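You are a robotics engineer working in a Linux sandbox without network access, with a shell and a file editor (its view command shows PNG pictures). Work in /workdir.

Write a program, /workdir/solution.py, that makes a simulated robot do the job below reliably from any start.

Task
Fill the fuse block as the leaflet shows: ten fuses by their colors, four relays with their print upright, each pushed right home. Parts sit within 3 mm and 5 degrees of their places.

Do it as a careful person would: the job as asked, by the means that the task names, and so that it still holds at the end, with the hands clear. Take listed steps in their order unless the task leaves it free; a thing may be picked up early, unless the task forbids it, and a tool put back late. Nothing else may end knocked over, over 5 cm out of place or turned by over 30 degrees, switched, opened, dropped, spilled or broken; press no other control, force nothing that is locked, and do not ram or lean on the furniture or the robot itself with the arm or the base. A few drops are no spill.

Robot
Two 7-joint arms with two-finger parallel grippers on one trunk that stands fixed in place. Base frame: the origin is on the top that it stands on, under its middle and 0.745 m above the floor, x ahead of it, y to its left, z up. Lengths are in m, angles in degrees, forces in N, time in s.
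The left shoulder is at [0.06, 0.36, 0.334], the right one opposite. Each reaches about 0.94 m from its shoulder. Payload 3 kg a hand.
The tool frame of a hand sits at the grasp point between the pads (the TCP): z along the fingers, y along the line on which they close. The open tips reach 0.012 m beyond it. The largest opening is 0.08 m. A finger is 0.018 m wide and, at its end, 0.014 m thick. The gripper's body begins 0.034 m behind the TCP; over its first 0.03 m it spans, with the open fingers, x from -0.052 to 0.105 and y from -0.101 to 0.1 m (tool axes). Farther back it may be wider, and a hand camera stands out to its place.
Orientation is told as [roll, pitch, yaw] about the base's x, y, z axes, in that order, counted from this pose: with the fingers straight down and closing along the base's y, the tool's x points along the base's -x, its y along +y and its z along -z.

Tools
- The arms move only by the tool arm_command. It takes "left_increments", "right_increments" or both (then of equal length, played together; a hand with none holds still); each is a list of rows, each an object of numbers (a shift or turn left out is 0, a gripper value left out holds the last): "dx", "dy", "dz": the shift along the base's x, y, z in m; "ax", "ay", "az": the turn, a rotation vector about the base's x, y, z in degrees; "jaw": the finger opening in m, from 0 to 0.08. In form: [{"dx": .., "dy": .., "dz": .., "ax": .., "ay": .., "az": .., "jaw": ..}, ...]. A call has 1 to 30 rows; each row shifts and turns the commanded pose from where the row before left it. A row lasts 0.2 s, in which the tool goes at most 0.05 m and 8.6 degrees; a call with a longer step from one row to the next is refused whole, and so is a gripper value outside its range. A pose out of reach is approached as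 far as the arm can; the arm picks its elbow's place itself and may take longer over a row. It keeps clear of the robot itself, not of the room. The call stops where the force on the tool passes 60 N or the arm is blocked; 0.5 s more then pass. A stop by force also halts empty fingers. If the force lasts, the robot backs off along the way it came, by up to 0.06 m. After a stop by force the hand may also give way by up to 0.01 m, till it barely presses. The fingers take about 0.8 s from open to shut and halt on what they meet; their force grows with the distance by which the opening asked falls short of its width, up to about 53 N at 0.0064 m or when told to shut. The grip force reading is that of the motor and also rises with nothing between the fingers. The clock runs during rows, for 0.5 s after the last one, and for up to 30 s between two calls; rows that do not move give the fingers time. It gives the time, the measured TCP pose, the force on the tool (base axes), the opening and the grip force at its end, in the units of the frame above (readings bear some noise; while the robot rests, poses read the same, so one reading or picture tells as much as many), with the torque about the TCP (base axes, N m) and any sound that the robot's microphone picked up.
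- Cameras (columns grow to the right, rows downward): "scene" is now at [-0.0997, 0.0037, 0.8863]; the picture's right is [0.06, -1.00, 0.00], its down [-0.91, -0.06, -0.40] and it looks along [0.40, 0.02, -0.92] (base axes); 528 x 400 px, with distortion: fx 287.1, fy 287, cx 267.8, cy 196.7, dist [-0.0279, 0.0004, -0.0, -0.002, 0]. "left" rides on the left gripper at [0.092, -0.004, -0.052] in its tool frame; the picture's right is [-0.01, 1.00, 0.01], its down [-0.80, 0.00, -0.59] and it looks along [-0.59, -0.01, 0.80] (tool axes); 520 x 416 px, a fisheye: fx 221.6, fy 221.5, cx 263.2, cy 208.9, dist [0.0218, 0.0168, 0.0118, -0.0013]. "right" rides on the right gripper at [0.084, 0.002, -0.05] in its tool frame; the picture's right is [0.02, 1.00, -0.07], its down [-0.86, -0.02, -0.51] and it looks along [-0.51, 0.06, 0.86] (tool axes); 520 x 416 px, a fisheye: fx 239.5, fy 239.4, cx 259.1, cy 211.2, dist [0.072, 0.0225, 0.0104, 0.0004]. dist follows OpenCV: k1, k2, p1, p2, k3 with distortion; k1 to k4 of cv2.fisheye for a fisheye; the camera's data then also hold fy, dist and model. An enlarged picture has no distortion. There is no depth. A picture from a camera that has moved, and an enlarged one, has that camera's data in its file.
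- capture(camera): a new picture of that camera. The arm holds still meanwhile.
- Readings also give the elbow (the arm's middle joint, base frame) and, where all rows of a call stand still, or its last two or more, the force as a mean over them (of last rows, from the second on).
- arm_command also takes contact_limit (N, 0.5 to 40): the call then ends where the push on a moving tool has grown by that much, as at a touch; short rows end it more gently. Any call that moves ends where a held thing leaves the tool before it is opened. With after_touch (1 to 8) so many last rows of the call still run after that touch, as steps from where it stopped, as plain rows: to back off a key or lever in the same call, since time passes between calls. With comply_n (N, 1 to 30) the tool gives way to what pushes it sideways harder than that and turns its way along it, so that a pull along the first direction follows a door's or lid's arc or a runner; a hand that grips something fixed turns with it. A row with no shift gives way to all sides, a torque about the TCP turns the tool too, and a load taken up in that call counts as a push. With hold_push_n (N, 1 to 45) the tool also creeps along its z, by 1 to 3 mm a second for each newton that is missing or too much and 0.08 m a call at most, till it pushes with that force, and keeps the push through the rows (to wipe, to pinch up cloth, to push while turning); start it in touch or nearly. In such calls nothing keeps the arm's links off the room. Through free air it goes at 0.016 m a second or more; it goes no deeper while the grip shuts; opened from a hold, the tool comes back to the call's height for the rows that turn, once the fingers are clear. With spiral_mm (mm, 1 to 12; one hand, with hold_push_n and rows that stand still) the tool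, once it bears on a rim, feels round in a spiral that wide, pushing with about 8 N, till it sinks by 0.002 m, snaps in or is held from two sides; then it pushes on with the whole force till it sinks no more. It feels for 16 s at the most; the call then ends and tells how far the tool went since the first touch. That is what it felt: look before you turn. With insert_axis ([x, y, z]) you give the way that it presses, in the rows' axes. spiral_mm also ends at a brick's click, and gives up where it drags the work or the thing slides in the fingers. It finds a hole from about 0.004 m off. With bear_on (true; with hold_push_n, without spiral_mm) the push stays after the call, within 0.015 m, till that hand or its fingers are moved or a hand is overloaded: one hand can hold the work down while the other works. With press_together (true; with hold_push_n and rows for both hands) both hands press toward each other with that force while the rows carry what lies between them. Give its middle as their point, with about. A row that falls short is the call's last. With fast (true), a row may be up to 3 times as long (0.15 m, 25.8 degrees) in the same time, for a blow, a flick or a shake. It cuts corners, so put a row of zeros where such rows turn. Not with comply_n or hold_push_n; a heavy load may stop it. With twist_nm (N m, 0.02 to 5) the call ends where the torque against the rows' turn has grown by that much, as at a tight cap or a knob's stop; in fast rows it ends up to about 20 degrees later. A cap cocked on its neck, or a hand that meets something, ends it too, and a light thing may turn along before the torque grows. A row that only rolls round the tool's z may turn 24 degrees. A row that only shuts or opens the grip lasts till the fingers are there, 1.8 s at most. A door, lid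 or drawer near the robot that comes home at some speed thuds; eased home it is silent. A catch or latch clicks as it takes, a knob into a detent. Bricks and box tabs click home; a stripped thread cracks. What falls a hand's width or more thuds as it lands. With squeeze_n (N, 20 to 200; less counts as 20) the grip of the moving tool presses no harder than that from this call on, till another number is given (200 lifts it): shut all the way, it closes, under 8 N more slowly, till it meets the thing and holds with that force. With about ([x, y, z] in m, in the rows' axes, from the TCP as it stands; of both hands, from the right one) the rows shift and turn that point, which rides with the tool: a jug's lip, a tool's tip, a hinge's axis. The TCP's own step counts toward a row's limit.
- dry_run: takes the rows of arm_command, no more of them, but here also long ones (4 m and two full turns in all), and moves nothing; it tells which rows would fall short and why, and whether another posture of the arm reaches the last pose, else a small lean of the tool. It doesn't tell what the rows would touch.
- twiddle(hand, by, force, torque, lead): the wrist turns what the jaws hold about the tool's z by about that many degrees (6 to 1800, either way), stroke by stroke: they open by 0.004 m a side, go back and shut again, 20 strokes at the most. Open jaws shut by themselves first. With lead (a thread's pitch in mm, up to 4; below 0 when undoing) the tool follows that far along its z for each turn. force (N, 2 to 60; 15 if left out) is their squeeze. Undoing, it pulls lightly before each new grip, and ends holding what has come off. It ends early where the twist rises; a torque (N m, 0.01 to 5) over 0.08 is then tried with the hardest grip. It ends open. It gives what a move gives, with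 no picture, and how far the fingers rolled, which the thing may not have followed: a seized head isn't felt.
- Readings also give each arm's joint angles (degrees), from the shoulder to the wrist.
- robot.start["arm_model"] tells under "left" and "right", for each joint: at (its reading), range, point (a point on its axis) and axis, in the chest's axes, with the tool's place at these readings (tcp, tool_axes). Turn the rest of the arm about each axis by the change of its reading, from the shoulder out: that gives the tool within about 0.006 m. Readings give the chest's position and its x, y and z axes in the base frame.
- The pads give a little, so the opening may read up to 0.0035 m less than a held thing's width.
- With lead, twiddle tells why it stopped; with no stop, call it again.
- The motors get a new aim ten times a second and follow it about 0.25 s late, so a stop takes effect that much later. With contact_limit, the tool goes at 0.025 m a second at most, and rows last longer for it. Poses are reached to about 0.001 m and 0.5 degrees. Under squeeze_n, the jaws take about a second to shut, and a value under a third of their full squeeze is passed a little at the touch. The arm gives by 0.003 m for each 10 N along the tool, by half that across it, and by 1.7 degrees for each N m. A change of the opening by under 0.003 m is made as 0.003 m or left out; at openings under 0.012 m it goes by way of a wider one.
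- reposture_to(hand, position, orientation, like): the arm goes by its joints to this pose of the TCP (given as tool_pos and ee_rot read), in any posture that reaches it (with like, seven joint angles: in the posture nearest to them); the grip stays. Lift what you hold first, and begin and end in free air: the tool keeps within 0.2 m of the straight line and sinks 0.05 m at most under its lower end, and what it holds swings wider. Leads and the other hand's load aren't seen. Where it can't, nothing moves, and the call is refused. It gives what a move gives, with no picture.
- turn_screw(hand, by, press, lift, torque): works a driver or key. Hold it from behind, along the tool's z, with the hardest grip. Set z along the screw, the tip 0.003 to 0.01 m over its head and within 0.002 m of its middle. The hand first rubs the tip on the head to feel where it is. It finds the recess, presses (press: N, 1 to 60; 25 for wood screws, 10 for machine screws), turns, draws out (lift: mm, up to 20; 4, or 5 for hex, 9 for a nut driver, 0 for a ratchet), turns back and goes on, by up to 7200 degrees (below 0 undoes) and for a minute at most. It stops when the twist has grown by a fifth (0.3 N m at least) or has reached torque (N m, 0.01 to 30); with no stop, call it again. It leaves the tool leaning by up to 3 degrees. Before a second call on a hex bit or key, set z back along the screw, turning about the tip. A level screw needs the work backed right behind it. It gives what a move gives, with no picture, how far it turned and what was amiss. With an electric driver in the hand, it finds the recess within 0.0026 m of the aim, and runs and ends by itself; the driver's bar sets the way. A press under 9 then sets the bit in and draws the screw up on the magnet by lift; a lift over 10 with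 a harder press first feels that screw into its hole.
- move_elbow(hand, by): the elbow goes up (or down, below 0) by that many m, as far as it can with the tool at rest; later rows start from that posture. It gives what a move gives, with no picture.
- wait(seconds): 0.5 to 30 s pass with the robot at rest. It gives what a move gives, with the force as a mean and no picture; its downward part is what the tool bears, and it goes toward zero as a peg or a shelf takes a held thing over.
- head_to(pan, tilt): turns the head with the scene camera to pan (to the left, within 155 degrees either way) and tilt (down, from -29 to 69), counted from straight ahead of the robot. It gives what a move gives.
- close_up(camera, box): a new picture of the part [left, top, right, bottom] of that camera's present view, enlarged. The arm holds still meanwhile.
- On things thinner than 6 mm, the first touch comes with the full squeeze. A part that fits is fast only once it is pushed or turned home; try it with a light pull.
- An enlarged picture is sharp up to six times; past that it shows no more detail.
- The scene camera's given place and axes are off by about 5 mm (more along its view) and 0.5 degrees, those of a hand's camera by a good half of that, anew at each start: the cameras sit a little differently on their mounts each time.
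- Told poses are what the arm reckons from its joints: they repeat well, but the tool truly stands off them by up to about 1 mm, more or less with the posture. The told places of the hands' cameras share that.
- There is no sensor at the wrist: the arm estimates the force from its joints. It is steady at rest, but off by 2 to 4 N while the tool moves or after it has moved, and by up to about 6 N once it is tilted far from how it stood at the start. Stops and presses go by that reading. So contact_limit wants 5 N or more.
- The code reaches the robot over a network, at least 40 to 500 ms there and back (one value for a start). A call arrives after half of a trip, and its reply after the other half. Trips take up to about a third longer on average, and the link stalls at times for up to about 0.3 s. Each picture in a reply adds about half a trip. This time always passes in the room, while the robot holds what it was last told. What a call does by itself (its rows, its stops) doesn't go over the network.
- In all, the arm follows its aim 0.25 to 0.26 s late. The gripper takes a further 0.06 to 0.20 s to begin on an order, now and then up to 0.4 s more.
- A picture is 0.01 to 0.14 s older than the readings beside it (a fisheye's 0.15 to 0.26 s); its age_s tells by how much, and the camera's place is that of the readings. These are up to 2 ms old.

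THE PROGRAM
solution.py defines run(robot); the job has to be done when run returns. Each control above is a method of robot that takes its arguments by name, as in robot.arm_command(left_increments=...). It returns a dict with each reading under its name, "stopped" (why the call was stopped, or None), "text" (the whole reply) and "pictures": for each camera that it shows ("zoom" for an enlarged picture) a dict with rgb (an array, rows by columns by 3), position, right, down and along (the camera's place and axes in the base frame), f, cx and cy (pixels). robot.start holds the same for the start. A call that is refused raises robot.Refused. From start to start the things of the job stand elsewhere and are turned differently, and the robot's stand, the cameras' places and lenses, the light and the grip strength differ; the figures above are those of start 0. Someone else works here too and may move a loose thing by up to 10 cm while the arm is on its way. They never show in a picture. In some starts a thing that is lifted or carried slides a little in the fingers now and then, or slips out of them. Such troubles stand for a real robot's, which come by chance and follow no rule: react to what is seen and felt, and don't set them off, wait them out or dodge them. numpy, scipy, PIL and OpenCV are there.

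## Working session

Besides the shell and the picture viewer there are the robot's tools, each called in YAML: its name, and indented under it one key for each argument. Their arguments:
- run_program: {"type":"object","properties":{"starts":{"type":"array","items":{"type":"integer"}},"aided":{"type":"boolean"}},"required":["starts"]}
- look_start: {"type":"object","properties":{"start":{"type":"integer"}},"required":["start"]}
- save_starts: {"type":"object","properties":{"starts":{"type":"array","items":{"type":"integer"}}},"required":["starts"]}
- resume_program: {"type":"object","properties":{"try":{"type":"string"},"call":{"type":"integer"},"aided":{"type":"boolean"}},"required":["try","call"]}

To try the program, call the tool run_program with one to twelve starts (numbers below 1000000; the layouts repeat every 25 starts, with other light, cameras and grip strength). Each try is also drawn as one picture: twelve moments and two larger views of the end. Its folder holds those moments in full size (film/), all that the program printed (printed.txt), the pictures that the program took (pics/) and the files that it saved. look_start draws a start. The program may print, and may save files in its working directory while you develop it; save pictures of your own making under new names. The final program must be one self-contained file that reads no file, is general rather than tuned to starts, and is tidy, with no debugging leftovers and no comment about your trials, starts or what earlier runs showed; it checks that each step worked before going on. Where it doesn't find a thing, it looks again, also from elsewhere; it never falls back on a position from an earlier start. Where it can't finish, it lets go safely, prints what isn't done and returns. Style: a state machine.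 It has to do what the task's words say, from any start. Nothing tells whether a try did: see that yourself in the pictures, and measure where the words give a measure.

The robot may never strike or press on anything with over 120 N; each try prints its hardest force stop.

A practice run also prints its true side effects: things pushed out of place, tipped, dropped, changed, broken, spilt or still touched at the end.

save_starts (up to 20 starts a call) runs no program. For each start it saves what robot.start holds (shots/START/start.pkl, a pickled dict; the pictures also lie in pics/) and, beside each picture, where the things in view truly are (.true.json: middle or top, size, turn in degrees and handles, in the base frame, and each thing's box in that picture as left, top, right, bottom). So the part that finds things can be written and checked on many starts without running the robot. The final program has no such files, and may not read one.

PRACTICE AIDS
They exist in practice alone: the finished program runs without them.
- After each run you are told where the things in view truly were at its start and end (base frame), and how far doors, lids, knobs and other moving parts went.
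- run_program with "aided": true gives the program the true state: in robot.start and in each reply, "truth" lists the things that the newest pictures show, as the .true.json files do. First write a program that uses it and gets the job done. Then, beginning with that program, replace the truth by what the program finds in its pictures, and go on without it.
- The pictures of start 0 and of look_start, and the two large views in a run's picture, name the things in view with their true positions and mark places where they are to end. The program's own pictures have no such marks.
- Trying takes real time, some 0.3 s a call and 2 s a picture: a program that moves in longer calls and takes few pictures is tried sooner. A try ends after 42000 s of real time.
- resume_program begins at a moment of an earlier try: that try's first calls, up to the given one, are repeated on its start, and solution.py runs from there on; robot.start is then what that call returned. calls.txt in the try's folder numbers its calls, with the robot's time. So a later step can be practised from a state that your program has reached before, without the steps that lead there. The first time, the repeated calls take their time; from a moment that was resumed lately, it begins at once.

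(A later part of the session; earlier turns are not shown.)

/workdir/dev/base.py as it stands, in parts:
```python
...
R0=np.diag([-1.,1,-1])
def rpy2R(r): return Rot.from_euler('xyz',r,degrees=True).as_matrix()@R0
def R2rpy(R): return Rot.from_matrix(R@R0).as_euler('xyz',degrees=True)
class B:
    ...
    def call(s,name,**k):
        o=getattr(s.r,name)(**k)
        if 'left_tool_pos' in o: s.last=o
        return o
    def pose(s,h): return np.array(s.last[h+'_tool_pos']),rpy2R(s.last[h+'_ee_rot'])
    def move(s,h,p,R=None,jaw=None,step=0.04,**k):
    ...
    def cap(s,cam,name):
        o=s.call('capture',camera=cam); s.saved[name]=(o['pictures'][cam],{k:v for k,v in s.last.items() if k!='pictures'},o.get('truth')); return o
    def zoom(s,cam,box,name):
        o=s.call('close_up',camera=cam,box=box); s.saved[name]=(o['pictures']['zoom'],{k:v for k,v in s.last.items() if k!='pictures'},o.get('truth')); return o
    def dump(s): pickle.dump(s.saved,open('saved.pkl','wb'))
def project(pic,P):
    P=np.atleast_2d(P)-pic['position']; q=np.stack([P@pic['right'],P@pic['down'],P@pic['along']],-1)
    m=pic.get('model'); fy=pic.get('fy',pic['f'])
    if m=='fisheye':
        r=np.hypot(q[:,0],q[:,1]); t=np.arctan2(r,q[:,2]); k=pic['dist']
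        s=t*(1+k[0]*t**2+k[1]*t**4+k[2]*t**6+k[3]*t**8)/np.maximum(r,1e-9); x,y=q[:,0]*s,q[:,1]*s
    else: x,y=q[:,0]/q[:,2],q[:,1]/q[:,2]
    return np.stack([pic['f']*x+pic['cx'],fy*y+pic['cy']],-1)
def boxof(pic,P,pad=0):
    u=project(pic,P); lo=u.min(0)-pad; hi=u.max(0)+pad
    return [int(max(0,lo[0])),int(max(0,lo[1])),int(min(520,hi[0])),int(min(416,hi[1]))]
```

run_program:
  starts: [0,3,13,17,25,50]
  aided: true

```text
start 0: the program ran to its end; ended at 8 s after 17 calls; force stops 0; side effects: none; picture: runs/004_start0/film.png
truly, at the start (base frame, m): maxi fuse middle [0.182, 0.205, 0.0], turned 93.0 degrees; maxi fuse middle [0.22, 0.262, 0.0], turned 90.0 degrees; maxi fuse middle [0.142, 0.126, 0.0], turned -161.0 degrees; maxi fuse middle [0.299, 0.153, 0.018], turned 7.0 degrees; maxi fuse middle [0.205, 0.061, 0.0], turned -72.0 degrees; maxi fuse middle [0.283, 0.233, 0.0], turned -81.0 degrees; maxi fuse middle [0.319, 0.286, 0.0], turned 160.0 degrees; maxi fuse middle [0.236, 0.12, 0.018], turned -168.0 degrees; maxi fuse middle [0.347, 0.155, 0.0], turned 96.0 degrees; maxi fuse middle [0.351, 0.116, 0.0], turned 168.0 degrees; cube relay middle [0.274, -0.216, 0.009], turned 150.0 degrees; cube relay middle [0.27, -0.334, 0.021], turned 81.0 degrees; cube relay middle [0.463, -0.249, 0.009], turned -156.0 degrees; cube relay middle [0.385, -0.251, 0.009], turned 160.0 degrees; leaflet middle [0.535, 0.082, 0.132], turned -95.0 degrees; outlet nut middle [0.364, 0.338, 0.001], turned -105.0 degrees
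truly, at the end (base frame, m): maxi fuse middle [0.182, 0.205, 0.0], turned 93.0 degrees; maxi fuse middle [0.22, 0.262, 0.0], turned 90.0 degrees; maxi fuse middle [0.142, 0.126, 0.0], turned -161.0 degrees; maxi fuse middle [0.299, 0.153, 0.018], turned 7.0 degrees; maxi fuse middle [0.205, 0.061, 0.0], turned -72.0 degrees; maxi fuse middle [0.283, 0.233, 0.0], turned -81.0 degrees; maxi fuse middle [0.319, 0.286, 0.0], turned 160.0 degrees; maxi fuse middle [0.236, 0.12, 0.018], turned -168.0 degrees; maxi fuse middle [0.347, 0.155, 0.0], turned 96.0 degrees; maxi fuse middle [0.351, 0.116, 0.0], turned 168.0 degrees; cube relay middle [0.274, -0.216, 0.009], turned 150.0 degrees; cube relay middle [0.27, -0.334, 0.021], turned 81.0 degrees; cube relay middle [0.463, -0.249, 0.009], turned -156.0 degrees; cube relay middle [0.385, -0.251, 0.009], turned 160.0 degrees; leaflet middle [0.535, 0.082, 0.132], turned -95.0 degrees; fuse holder middle [0.266, 0.149, 0.004], turned -83.0 degrees

start 3: the program ran to its end; ended at 13 s after 17 calls; force stops 0; side effects: none; picture: runs/004_start3/film.png
truly, at the start (base frame, m): maxi fuse middle [0.108, -0.004, -0.005], turned -68.0 degrees; maxi fuse middle [0.177, 0.133, -0.005], turned 96.0 degrees; maxi fuse middle [0.201, -0.058, -0.005], turned -122.0 degrees; maxi fuse middle [0.195, 0.056, -0.005], turned -8.0 degrees; maxi fuse middle [0.26, 0.008, -0.005], turned 126.0 degrees; maxi fuse middle [0.42, 0.043, -0.005], turned -27.0 degrees; maxi fuse middle [0.34, 0.101, 0.013], turned -1.0 degrees; maxi fuse middle [0.34, 0.077, 0.013], turned 179.0 degrees; maxi fuse middle [0.34, 0.125, 0.013], turned -4.0 degrees; maxi fuse middle [0.36, 0.007, -0.005], turned 176.0 degrees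; cube relay middle [0.18, -0.232, 0.005], turned 77.0 degrees; cube relay middle [0.185, -0.319, 0.005], turned -101.0 degrees; cube relay middle [0.432, -0.284, 0.005], turned 111.0 degrees; cube relay middle [0.395, -0.395, 0.005], turned -67.0 degrees; leaflet middle [0.614, -0.086, 0.127], turned -83.0 degrees; relay holder middle [0.311, -0.331, 0.0], turned -49.0 degrees
truly, at the end (base frame, m): maxi fuse middle [0.108, -0.004, -0.005], turned -68.0 degrees; maxi fuse middle [0.177, 0.133, -0.005], turned 96.0 degrees; maxi fuse middle [0.201, -0.058, -0.005], turned -122.0 degrees; maxi fuse middle [0.195, 0.056, -0.005], turned -8.0 degrees; maxi fuse middle [0.26, 0.008, -0.005], turned 126.0 degrees; maxi fuse middle [0.42, 0.043, -0.005], turned -27.0 degrees; maxi fuse middle [0.34, 0.101, 0.013], turned -1.0 degrees; maxi fuse middle [0.34, 0.077, 0.013], turned 179.0 degrees; maxi fuse middle [0.34, 0.125, 0.013], turned -4.0 degrees; maxi fuse middle [0.36, 0.007, -0.005], turned 176.0 degrees; cube relay middle [0.18, -0.232, 0.005], turned 77.0 degrees; cube relay middle [0.185, -0.319, 0.005], turned -101.0 degrees; cube relay middle [0.432, -0.284, 0.005], turned 111.0 degrees; cube relay middle [0.395, -0.395, 0.005], turned -67.0 degrees; leaflet middle [0.614, -0.086, 0.127], turned -83.0 degrees; water outlet middle [0.449, 0.504, 0.015], turned -50.0 degrees

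start 13: the program ran to its end; ended at 9 s after 17 calls; force stops 0; side effects: none; picture: runs/004_start13/film.png
truly, at the start (base frame, m): maxi fuse middle [0.251, 0.274, -0.004], turned -21.0 degrees; maxi fuse middle [0.353, 0.131, 0.014], turned -16.0 degrees; maxi fuse middle [0.286, 0.119, 0.014], turned -15.0 degrees; maxi fuse middle [0.186, 0.017, -0.004], turned -74.0 degrees; maxi fuse middle [0.408, 0.236, -0.004], turned 176.0 degrees; maxi fuse middle [0.443, 0.17, -0.004], turned -102.0 degrees; maxi fuse middle [0.291, 0.143, 0.014], turned 169.0 degrees; maxi fuse middle [0.349, 0.107, 0.014], turned 174.0 degrees; maxi fuse middle [0.434, 0.106, -0.004], turned 156.0 degrees; cube relay middle [0.228, -0.204, 0.005], turned 53.0 degrees; cube relay middle [0.222, -0.306, 0.005], turned 127.0 degrees; cube relay middle [0.492, -0.242, 0.005], turned 114.0 degrees; cube relay middle [0.471, -0.315, 0.005], turned -122.0 degrees; leaflet middle [0.652, -0.134, 0.131], turned -91.0 degrees; outlet nut middle [0.496, 0.348, -0.003], turned -113.0 degrees; rusty thermostat middle [0.346, 0.371, 0.025], turned -116.0 degrees
truly, at the end (base frame, m): maxi fuse middle [0.251, 0.274, -0.004], turned -21.0 degrees; maxi fuse middle [0.123, 0.144, -0.004], turned 105.0 degrees; maxi fuse middle [0.353, 0.131, 0.014], turned -16.0 degrees; maxi fuse middle [0.286, 0.119, 0.014], turned -15.0 degrees; maxi fuse middle [0.186, 0.017, -0.004], turned -74.0 degrees; maxi fuse middle [0.408, 0.236, -0.004], turned 176.0 degrees; maxi fuse middle [0.443, 0.17, -0.004], turned -102.0 degrees; maxi fuse middle [0.291, 0.143, 0.014], turned 169.0 degrees; maxi fuse middle [0.349, 0.107, 0.014], turned 174.0 degrees; maxi fuse middle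 [0.434, 0.106, -0.004], turned 156.0 degrees; cube relay middle [0.228, -0.204, 0.005], turned 53.0 degrees; cube relay middle [0.222, -0.306, 0.005], turned 127.0 degrees; cube relay middle [0.492, -0.242, 0.005], turned 114.0 degrees; cube relay middle [0.471, -0.315, 0.005], turned -122.0 degrees; leaflet middle [0.652, -0.134, 0.131], turned -91.0 degrees; leaflet middle [0.62, 0.567, 0.131], turned -87.0 degrees

start 17: the program ran to its end; ended at 12 s after 17 calls; force stops 0; side effects: none; picture: runs/004_start17/film.png
truly, at the start (base frame, m): maxi fuse middle [0.203, 0.163, 0.004], turned 62.0 degrees; maxi fuse middle [0.161, 0.001, 0.004], turned -14.0 degrees; maxi fuse middle [0.296, 0.091, 0.021], turned -175.0 degrees; maxi fuse middle [0.253, 0.039, 0.004], turned -87.0 degrees; maxi fuse middle [0.201, 0.077, 0.004], turned -149.0 degrees; maxi fuse middle [0.509, 0.153, 0.004], turned 113.0 degrees; maxi fuse middle [0.357, 0.12, 0.021], turned 10.0 degrees; maxi fuse middle [0.359, 0.096, 0.021], turned -175.0 degrees; maxi fuse middle [0.224, 0.015, 0.004], turned 9.0 degrees; maxi fuse middle [0.497, 0.035, 0.004], turned -167.0 degrees; cube relay middle [0.27, -0.276, 0.013], turned -17.0 degrees; cube relay middle [0.243, -0.392, 0.013], turned 35.0 degrees; cube relay middle [0.361, -0.29, 0.013], turned 144.0 degrees; cube relay middle [0.347, -0.414, 0.024], turned -135.0 degrees; leaflet middle [0.526, -0.237, 0.132], turned -88.0 degrees; relay holder middle [0.317, -0.389, 0.008], turned -89.0 degrees
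truly, at the end (base frame, m): maxi fuse middle [0.203, 0.163, 0.004], turned 62.0 degrees; maxi fuse middle [0.161, 0.001, 0.004], turned -14.0 degrees; maxi fuse middle [0.296, 0.091, 0.021], turned -175.0 degrees; maxi fuse middle [0.253, 0.039, 0.004], turned -87.0 degrees; maxi fuse middle [0.201, 0.077, 0.004], turned -149.0 degrees; maxi fuse middle [0.509, 0.153, 0.004], turned 113.0 degrees; maxi fuse middle [0.357, 0.12, 0.021], turned 10.0 degrees; maxi fuse middle [0.359, 0.096, 0.021], turned -175.0 degrees; maxi fuse middle [0.224, 0.015, 0.004], turned 9.0 degrees; maxi fuse middle [0.497, 0.035, 0.004], turned -167.0 degrees; cube relay middle [0.27, -0.276, 0.013], turned -17.0 degrees; cube relay middle [0.243, -0.392, 0.013], turned 35.0 degrees; cube relay middle [0.361, -0.29, 0.013], turned 144.0 degrees; cube relay middle [0.347, -0.414, 0.024], turned -135.0 degrees; leaflet middle [0.526, -0.237, 0.132], turned -88.0 degrees; water outlet middle [0.453, 0.486, 0.023], turned -94.0 degrees

start 25: the program ran to its end; ended at 9 s after 17 calls; force stops 0; side effects: none; picture: runs/004_start25/film.png
truly, at the start (base frame, m): maxi fuse middle [0.172, 0.204, 0.0], turned 92.0 degrees; maxi fuse middle [0.22, 0.262, 0.0], turned 90.0 degrees; maxi fuse middle [0.142, 0.126, 0.0], turned -161.0 degrees; maxi fuse middle [0.299, 0.153, 0.018], turned 7.0 degrees; maxi fuse middle [0.21, 0.062, 0.003], turned 8.0 degrees; maxi fuse middle [0.283, 0.233, 0.0], turned -81.0 degrees; maxi fuse middle [0.319, 0.286, 0.0], turned 160.0 degrees; maxi fuse middle [0.236, 0.12, 0.018], turned -168.0 degrees; maxi fuse middle [0.347, 0.155, 0.0], turned 96.0 degrees; maxi fuse middle [0.351, 0.116, 0.0], turned 168.0 degrees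; cube relay middle [0.274, -0.216, 0.009], turned 150.0 degrees; cube relay middle [0.27, -0.334, 0.021], turned 81.0 degrees; cube relay middle [0.463, -0.249, 0.009], turned -156.0 degrees; cube relay middle [0.385, -0.251, 0.009], turned 160.0 degrees; leaflet middle [0.535, 0.082, 0.132], turned -95.0 degrees; leaflet middle [0.534, 0.584, 0.132], turned -83.0 degrees
truly, at the end (base frame, m): maxi fuse middle [0.22, 0.262, 0.0], turned 90.0 degrees; maxi fuse middle [0.142, 0.126, 0.0], turned -161.0 degrees; maxi fuse middle [0.299, 0.153, 0.018], turned 7.0 degrees; maxi fuse middle [0.21, 0.062, 0.003], turned 8.0 degrees; maxi fuse middle [0.283, 0.233, 0.0], turned -81.0 degrees; maxi fuse middle [0.319, 0.286, 0.0], turned 160.0 degrees; maxi fuse middle [0.236, 0.12, 0.018], turned -168.0 degrees; maxi fuse middle [0.347, 0.155, 0.0], turned 96.0 degrees; maxi fuse middle [0.351, 0.116, 0.0], turned 168.0 degrees; cube relay middle [0.274, -0.216, 0.009], turned 150.0 degrees; cube relay middle [0.27, -0.334, 0.021], turned 81.0 degrees; cube relay middle [0.463, -0.249, 0.009], turned -156.0 degrees; cube relay middle [0.385, -0.251, 0.009], turned 160.0 degrees; leaflet middle [0.535, 0.082, 0.132], turned -95.0 degrees; fuse holder middle [0.266, 0.149, 0.004], turned -83.0 degrees

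start 50: the program ran to its end; ended at 9 s after 17 calls; force stops 0; side effects: none; picture: runs/004_start50/film.png
truly, at the start (base frame, m): maxi fuse middle [0.18, 0.201, 0.0], turned 85.0 degrees; maxi fuse middle [0.22, 0.262, 0.0], turned 90.0 degrees; maxi fuse middle [0.142, 0.126, 0.0], turned -161.0 degrees; maxi fuse middle [0.299, 0.153, 0.018], turned 7.0 degrees; maxi fuse middle [0.21, 0.056, 0.0], turned -50.0 degrees; maxi fuse middle [0.283, 0.233, 0.0], turned -81.0 degrees; maxi fuse middle [0.319, 0.286, 0.0], turned 160.0 degrees; maxi fuse middle [0.236, 0.12, 0.018], turned -168.0 degrees; maxi fuse middle [0.347, 0.155, 0.0], turned 96.0 degrees; maxi fuse middle [0.351, 0.116, 0.0], turned 168.0 degrees; cube relay middle [0.274, -0.216, 0.009], turned 150.0 degrees; cube relay middle [0.27, -0.334, 0.021], turned 81.0 degrees; cube relay middle [0.464, -0.249, 0.009], turned -156.0 degrees; cube relay middle [0.385, -0.25, 0.009], turned 160.0 degrees; leaflet middle [0.535, 0.082, 0.132], turned -95.0 degrees; outlet nut middle [0.364, 0.339, 0.001], turned -105.0 degrees
truly, at the end (base frame, m): maxi fuse middle [0.18, 0.201, 0.0], turned 85.0 degrees; maxi fuse middle [0.22, 0.262, 0.0], turned 90.0 degrees; maxi fuse middle [0.142, 0.126, 0.0], turned -161.0 degrees; maxi fuse middle [0.299, 0.153, 0.018], turned 7.0 degrees; maxi fuse middle [0.21, 0.056, 0.0], turned -50.0 degrees; maxi fuse middle [0.283, 0.233, 0.0], turned -81.0 degrees; maxi fuse middle [0.319, 0.286, 0.0], turned 160.0 degrees; maxi fuse middle [0.236, 0.12, 0.018], turned -168.0 degrees; maxi fuse middle [0.347, 0.155, 0.0], turned 96.0 degrees; maxi fuse middle [0.351, 0.116, 0.0], turned 168.0 degrees; cube relay middle [0.274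, -0.216, 0.009], turned 150.0 degrees; cube relay middle [0.27, -0.334, 0.021], turned 81.0 degrees; cube relay middle [0.464, -0.249, 0.009], turned -156.0 degrees; cube relay middle [0.385, -0.25, 0.009], turned 160.0 degrees; leaflet middle [0.535, 0.082, 0.132], turned -95.0 degrees; fuse holder middle [0.266, 0.149, 0.004], turned -83.0 degrees
```

```bash
cd /workdir; cat > dev/v.py <<'E'
import pickle,cv2,numpy as np
def tile(ims,cols,out='/workdir/dev/t.png',labels=None):
    ims=[np.ascontiguousarray(i if i.ndim==3 else np.repeat(i[...,None],3,2)).astype(np.uint8) for i in ims]
    H=max(i.shape[0] for i in ims);W=max(i.shape[1] for i in ims)
    rows=-(-len(ims)//cols); M=np.zeros((rows*H,cols*W,3),np.uint8)
    for k,i in enumerate(ims):
        r,c=divmod(k,cols); M[r*H:r*H+i.shape[0],c*W:c*W+i.shape[1]]=i[:,:,::-1]
        if labels: cv2.putText(M,str(labels[k]),(c*W+3,r*H+14),0,0.45,(0,255,255),1)
    cv2.imwrite(out,M)
def load(r): return pickle.load(open(f'/workdir/runs/{r}/saved.pkl','rb'))
E
cd dev; python3 -c "
from v import *
ss=[0,3,13,17,25,50]
tile([load(f'004_start{s}')['z'][0]['rgb'][::-1,::-1] for s in ss],3,labels=ss)
d=load('004_start0')
tile([d['z%d%d'%(i,j)][0]['rgb'][::-1,::-1] for j in (2,1,0) for i in range(3)],3,'t2.png')
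"
```

```text
(no output)
```

View /workdir/dev/t.png

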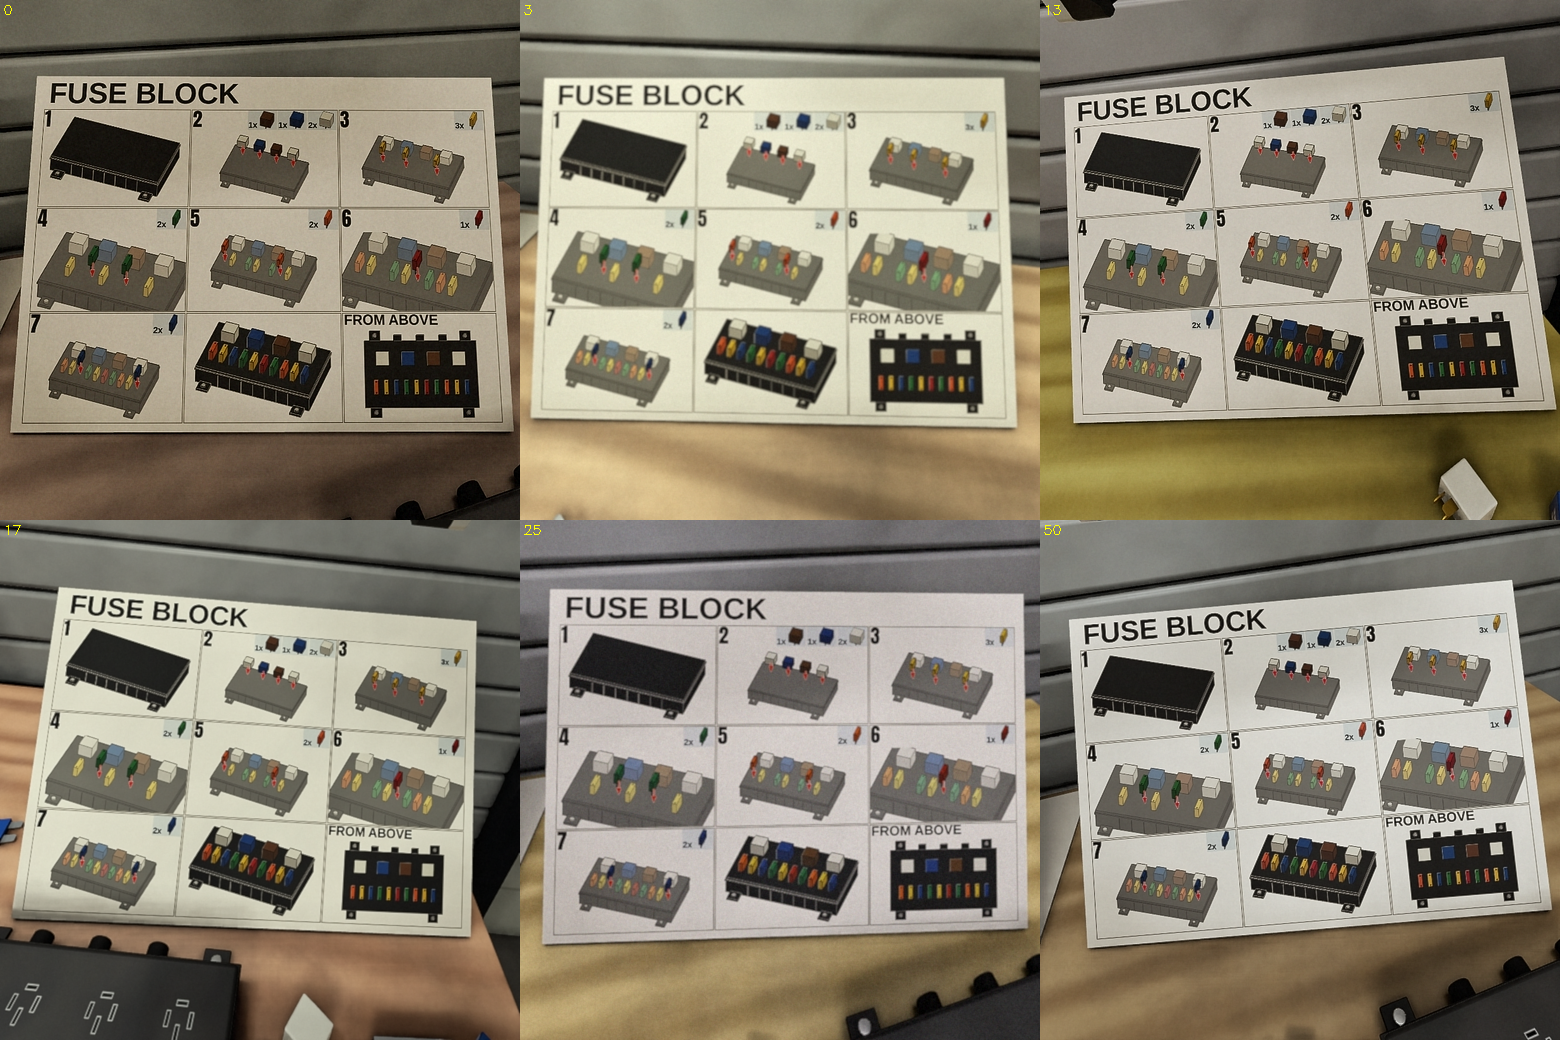

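View /workdir/dev/t2.png

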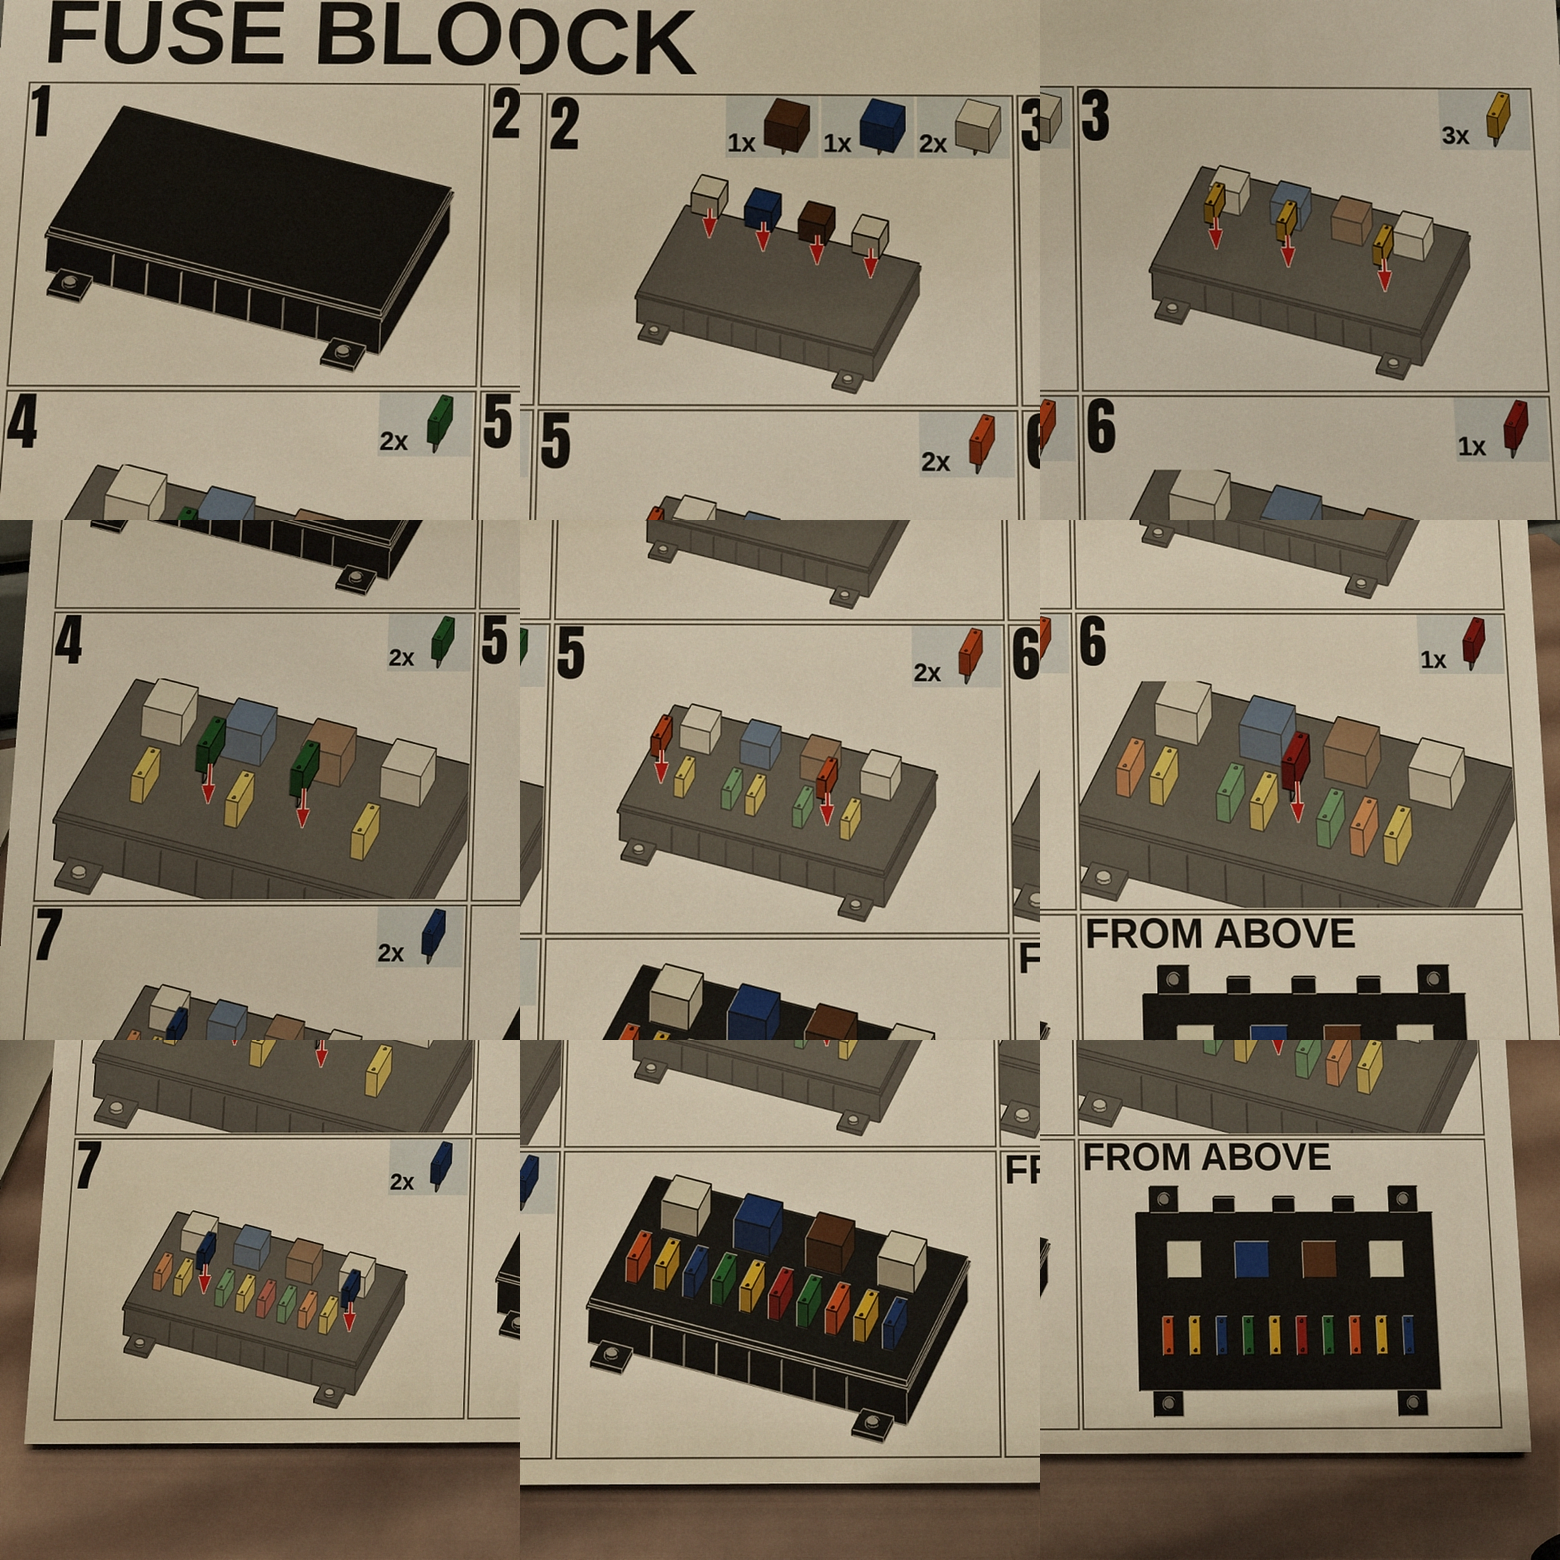

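```bash
cd /workdir; cat >> dev/base.py <<'E'
def camT(start,h):
    pic=start['pictures'][h]; p=np.array(start[h+'_tool_pos']); R=rpy2R(start[h+'_ee_rot'])
    return R.T@(pic['position']-p), R.T@np.stack([pic['right'],pic['down'],pic['along']],1)
def lookpose(start,h,target,along,right,dist):
    t,C=camT(start,h); a=np.array(along,float); a/=np.linalg.norm(a); r=np.array(right,float); r-=a*(a@r); r/=np.linalg.norm(r)
    R=np.stack([r,np.cross(a,r),a],1)@C.T; R=Rot.from_matrix(R).as_matrix()
    return np.array(target)-a*dist-R@t,R
def zbox(pic,P,half):
    u=project(pic,P)[0]; return [int(u[0]-half),int(u[1]-half),int(u[0]-half)+2*half,int(u[1]-half)+2*half]
E
cat dev/base.py > solution.py; cat >> solution.py <<'E'
def run(robot):
    b=B(robot)
    c=np.array([0.36,-0.15,0.36])
    b.move('right',c)
    p,R=lookpose(robot.start,'left',c+[0,0,0.04],[0,-1,0],[1,0,0],0.4)
    print(p,R2rpy(R))
    b.move('left',p,R)
    for k,yaw in enumerate((0,90,-90)):
        b.move('right',c,rpy2R([0,0,yaw]),jaw=0.03)
        b.call('wait',seconds=0.6)
        pic=b.cap('left','a%d'%k)['pictures']['left']
        b.zoom('left',zbox(pic,c+[0,0,0.08],75),'b%d'%k)
        b.zoom('left',zbox(pic,c+[0,0,0.03],34),'c%d'%k)
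    print(b.last['text'])
    b.dump()
E
```

```text
(no output)
```

run_program:
  starts: [0]
  aided: true

```text
start 0: the program ran to its end; ended at 21 s after 17 calls; force stops 0; side effects: none; picture: runs/005_start0/film.png
truly, at the start (base frame, m): maxi fuse middle [0.182, 0.205, 0.0], turned 93.0 degrees; maxi fuse middle [0.22, 0.262, 0.0], turned 90.0 degrees; maxi fuse middle [0.142, 0.126, 0.0], turned -161.0 degrees; maxi fuse middle [0.299, 0.153, 0.018], turned 7.0 degrees; maxi fuse middle [0.205, 0.061, 0.0], turned -72.0 degrees; maxi fuse middle [0.283, 0.233, 0.0], turned -81.0 degrees; maxi fuse middle [0.319, 0.286, 0.0], turned 160.0 degrees; maxi fuse middle [0.236, 0.12, 0.018], turned -168.0 degrees; maxi fuse middle [0.347, 0.155, 0.0], turned 96.0 degrees; maxi fuse middle [0.351, 0.116, 0.0], turned 168.0 degrees; cube relay middle [0.274, -0.216, 0.009], turned 150.0 degrees; cube relay middle [0.27, -0.334, 0.021], turned 81.0 degrees; cube relay middle [0.463, -0.249, 0.009], turned -156.0 degrees; cube relay middle [0.385, -0.251, 0.009], turned 160.0 degrees; leaflet middle [0.535, 0.082, 0.132], turned -95.0 degrees; outlet nut middle [0.364, 0.338, 0.001], turned -105.0 degrees
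truly, at the end (base frame, m): maxi fuse middle [0.182, 0.205, 0.0], turned 93.0 degrees; maxi fuse middle [0.22, 0.262, 0.0], turned 90.0 degrees; maxi fuse middle [0.142, 0.126, 0.0], turned -161.0 degrees; maxi fuse middle [0.299, 0.153, 0.018], turned 7.0 degrees; maxi fuse middle [0.205, 0.061, 0.0], turned -72.0 degrees; maxi fuse middle [0.283, 0.233, 0.0], turned -81.0 degrees; maxi fuse middle [0.319, 0.286, 0.0], turned 160.0 degrees; maxi fuse middle [0.236, 0.12, 0.018], turned -168.0 degrees; maxi fuse middle [0.347, 0.155, 0.0], turned 96.0 degrees; maxi fuse middle [0.351, 0.116, 0.0], turned 168.0 degrees; cube relay middle [0.274, -0.216, 0.009], turned 150.0 degrees; cube relay middle [0.27, -0.334, 0.021], turned 81.0 degrees; cube relay middle [0.463, -0.249, 0.009], turned -156.0 degrees; cube relay middle [0.385, -0.251, 0.009], turned 160.0 degrees; relay holder middle [0.294, -0.302, 0.004], turned -79.0 degrees; leaflet middle [0.535, 0.082, 0.132], turned -95.0 degrees
[0.36653079 0.1528038  0.44267689] [ 5.72359891e-02 -5.35571297e+01 -8.93290032e+01]
time_s: 20.5
left_tool_pos: [0.3661, 0.1529, 0.4427]
left_ee_rot: [0.0, -53.4, -89.0]
left_ft_force: [3.3, 0.9, -0.3]
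left_mean force: [3.37, 1.02, -0.19]
left_wrist_torque: [0.02, 0.34, -0.3]
left_opening: 0.08
left_finger_force: 0.0
left_joint angles: [46.7, -52.6, -25.7, 156.6, 34.4, 50.9, -80.4]
left_elbow: [-0.055, 0.535, 0.5849]
right_tool_pos: [0.36, -0.1491, 0.3593]
right_ee_rot: [-0.1, -0.2, -89.9]
right_ft_force: [0.5, -0.4, 1.9]
right_mean force: [0.49, -0.35, 1.8]
right_wrist_torque: [0.04, 0.06, -0.02]
right_opening: 0.0302
right_finger_force: 0.1
right_joint angles: [6.4, -37.2, 25.1, 146.4, 15.8, 69.1, 110.9]
right_elbow: [-0.0749, -0.3399, 0.6309]
chest position: [-0.0001, 0.0002, 0.334]
chest axes: [[1.0, 0.0, 0.0], [0.0, 1.0, 0.0], [0.0, 0.0, 1.0]]
head pan, tilt: [3.5, 66.3]
```

```bash
cd /workdir/dev; cat > g.py <<'E'
from v import *; from base import *
d=load('005_start0')
def rect(pic,o,ex,ey,nx,ny,res):
    X,Y=np.meshgrid(np.arange(nx)*res,np.arange(ny)*res)
    P=o+X.reshape(-1,1)*ex+Y.reshape(-1,1)*ey
    u=project(pic,P).astype(np.float32).reshape(ny,nx,2)
    return cv2.remap(pic['rgb'],u[...,0],u[...,1],cv2.INTER_CUBIC)
ims=[]
for nm,half,z0,g in(('b',0.14,-0.24,0.02),('c',0.06,-0.095,0.01)):
  for k in (0,1):
    pic,st,_=d[nm+str(k)]; p=np.array(st['right_tool_pos']); R=rpy2R(st['right_ee_rot'])
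    ex=R[:,0] if k==0 else R[:,1]; res=2*half/700
    im=rect(pic,p-ex*half+R[:,2]*z0,ex,R[:,2],700,700,res); im=(255*(im/255)**0.6).astype(np.uint8)
    ov=im.copy()
    for a in np.arange(-15,16)*g:
        x=int((a+half)/res); cv2.line(ov,(x,0),(x,700),(0,255,0),1); y=int((a-z0)/res); cv2.line(ov,(0,y),(700,y),(0,255,0),1)
    im=cv2.addWeighted(im,.75,ov,.25,0)
    for a in np.arange(-15,16)*g:
        cv2.putText(im,'%d'%round(a*1000),(int((a+half)/res),695),0,0.4,(255,255,0),1);cv2.putText(im,'%d'%round(a*1000),(0,int((a-z0)/res)),0,0.4,(255,255,0),1)
    ims.append(im)
tile(ims,2)
E
python3 g.py
```

```text
(no output)
```

View /workdir/dev/t.png

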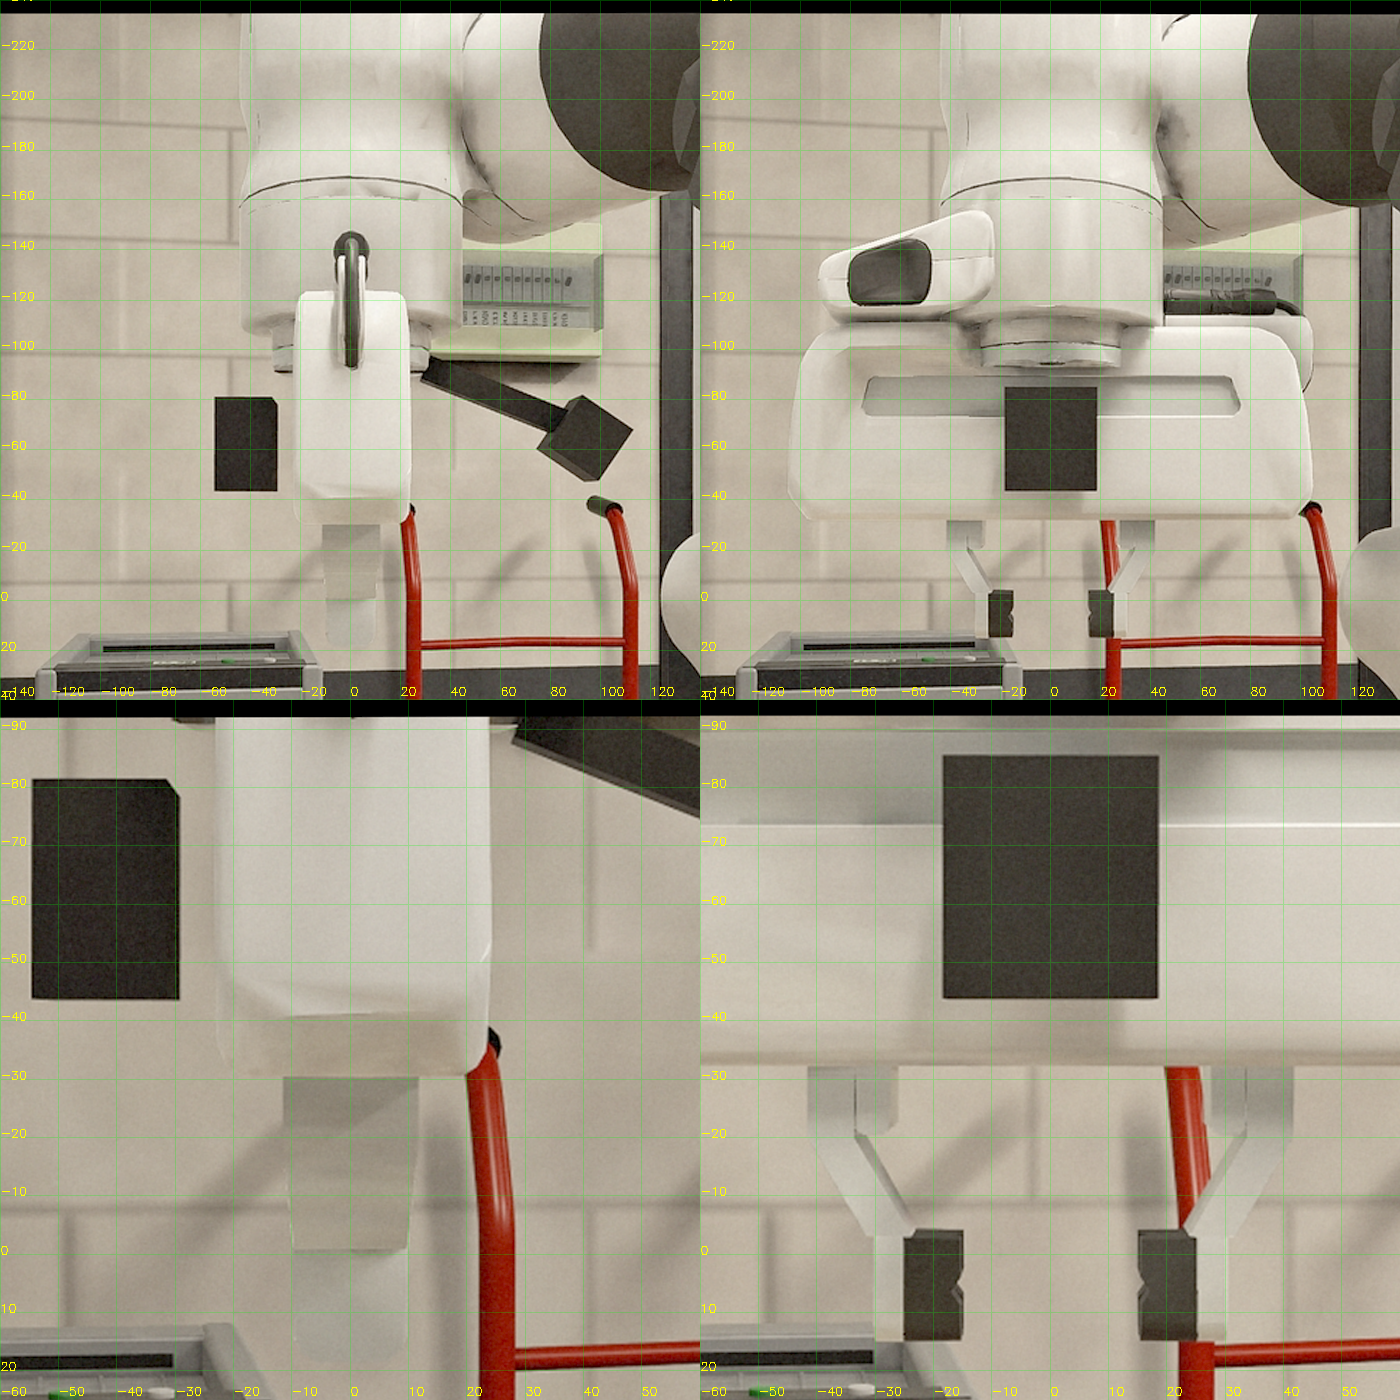

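```bash
cd /workdir
cat dev/base.py > solution.py; cat >> solution.py <<'E'
def run(robot):
    b=B(robot); S=robot.start
    c=np.array([0.285,-0.06,0.03])
    def view(h,name,c,yaw,tilt,dist,halves):
        Rz=Rot.from_euler('z',yaw,degrees=True).as_matrix(); t=np.radians(tilt)
        p,R=lookpose(S,h,c,Rz@[np.sin(t),0,-np.cos(t)],Rz@[0,1,0],dist)
        b.move(h,p,R); b.call('wait',seconds=0.5)
        pic=S['pictures'][h]
        for half in halves: b.zoom(h,[int(pic['cx'])-half,int(pic['cy'])-half,int(pic['cx'])+half,int(pic['cy'])+half],f'{h}_{name}_{half}')
    for h,o_,sg in(('right','left',1),('left','right',-1)):
        b.move(o_,[0.4,0.45*sg,0.4],R0)
        b.move(h,[0.35,-0.1*sg,0.35],R0)
        for k,(yaw,tilt) in enumerate(((0,5),(0,30),(80,20),(-80,20))):
            view(h,'b%d'%k,c,yaw,tilt,0.26,[110])
        b.move(h,[0.3,-0.1*sg,0.3],R0)
        b.move(h,[0.24,-0.1,0.12],rpy2R([0,30,0]))
        for j in (0.08,0.04,0.014):
            b.move(h,b.pose(h)[0],jaw=j); b.call('wait',seconds=1)
            p,R=b.pose(h); pic=b.cap(h,f'{h}_fc{j}')['pictures'][h]
            P=[p+R@[x,y*(j/2+0.018),z] for x in(-.012,.012) for y in(-1,1) for z in(-.012,.016)]
            b.zoom(h,boxof(pic,P),f'{h}_f{j}')
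        b.move(h,[0.3,-0.1*sg,0.3],R0,jaw=0.08)
        if h=='right':
            view(h,'sock',c+[0.02,0,0],0,5,0.15,[80])
            view(h,'r0',np.array([0.27,-0.334,0.03]),90,20,0.2,[40])
            view(h,'r1',np.array([0.385,-0.251,0.01]),0,50,0.2,[40])
            view(h,'r2',np.array([0.385,-0.251,0.01]),0,0,0.2,[40])
            view(h,'r3',np.array([0.463,-0.249,0.01]),20,55,0.2,[40])
            b.move(h,[0.35,-0.25,0.3],R0)
        else:
            view(h,'u0',np.array([0.319,0.286,0.0]),0,0,0.2,[40])
            view(h,'u1',np.array([0.319,0.286,0.0]),70,50,0.2,[40])
            view(h,'u2',np.array([0.299,0.153,0.02]),-70,45,0.2,[40])
    b.dump()
E
```

```text
(no output)
```

run_program:
  starts: [0]
  aided: true

```text
start 0: the program ran to its end; ended at 98 s after 83 calls; force stops 0; side effects: none; picture: runs/006_start0/film.png
truly, at the start (base frame, m): maxi fuse middle [0.182, 0.205, 0.0], turned 93.0 degrees; maxi fuse middle [0.22, 0.262, 0.0], turned 90.0 degrees; maxi fuse middle [0.142, 0.126, 0.0], turned -161.0 degrees; maxi fuse middle [0.299, 0.153, 0.018], turned 7.0 degrees; maxi fuse middle [0.205, 0.061, 0.0], turned -72.0 degrees; maxi fuse middle [0.283, 0.233, 0.0], turned -81.0 degrees; maxi fuse middle [0.319, 0.286, 0.0], turned 160.0 degrees; maxi fuse middle [0.236, 0.12, 0.018], turned -168.0 degrees; maxi fuse middle [0.347, 0.155, 0.0], turned 96.0 degrees; maxi fuse middle [0.351, 0.116, 0.0], turned 168.0 degrees; cube relay middle [0.274, -0.216, 0.009], turned 150.0 degrees; cube relay middle [0.27, -0.334, 0.021], turned 81.0 degrees; cube relay middle [0.463, -0.249, 0.009], turned -156.0 degrees; cube relay middle [0.385, -0.251, 0.009], turned 160.0 degrees; leaflet middle [0.535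, 0.082, 0.132], turned -95.0 degrees; outlet nut middle [0.364, 0.338, 0.001], turned -105.0 degrees
truly, at the end (base frame, m): maxi fuse middle [0.182, 0.205, 0.0], turned 93.0 degrees; maxi fuse middle [0.22, 0.262, 0.0], turned 90.0 degrees; maxi fuse middle [0.142, 0.126, 0.0], turned -161.0 degrees; maxi fuse middle [0.299, 0.153, 0.018], turned 7.0 degrees; maxi fuse middle [0.205, 0.061, 0.0], turned -72.0 degrees; maxi fuse middle [0.283, 0.233, 0.0], turned -81.0 degrees; maxi fuse middle [0.319, 0.286, 0.0], turned 160.0 degrees; maxi fuse middle [0.236, 0.12, 0.018], turned -168.0 degrees; maxi fuse middle [0.347, 0.155, 0.0], turned 96.0 degrees; maxi fuse middle [0.351, 0.116, 0.0], turned 168.0 degrees; cube relay middle [0.274, -0.216, 0.009], turned 150.0 degrees; cube relay middle [0.27, -0.334, 0.021], turned 81.0 degrees; cube relay middle [0.463, -0.249, 0.009], turned -156.0 degrees; cube relay middle [0.385, -0.251, 0.009], turned 160.0 degrees; fuse holder middle [0.266, 0.149, 0.004], turned -83.0 degrees; outlet nut middle [0.364, 0.338, 0.001], turned -105.0 degrees
```

```bash
cd /workdir/dev; python3 -c "
from v import *
d=load('006_start0'); print(list(d))
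ks=[k for k in d if k.split('_')[1][0] in 'sru']+['right_f0.04','left_f0.04','left_f0.014','left_b2_110']
tile([cv2.resize(d[k][0]['rgb'],(400,400),interpolation=cv2.INTER_AREA) for k in ks],4,labels=ks)
"
```

```text
['right_b0_110', 'right_b1_110', 'right_b2_110', 'right_b3_110', 'right_fc0.08', 'right_f0.08', 'right_fc0.04', 'right_f0.04', 'right_fc0.014', 'right_f0.014', 'right_sock_80', 'right_r0_40', 'right_r1_40', 'right_r2_40', 'right_r3_40', 'left_b0_110', 'left_b1_110', 'left_b2_110', 'left_b3_110', 'left_fc0.08', 'left_f0.08', 'left_fc0.04', 'left_f0.04', 'left_fc0.014', 'left_f0.014', 'left_u0_40', 'left_u1_40', 'left_u2_40']
```

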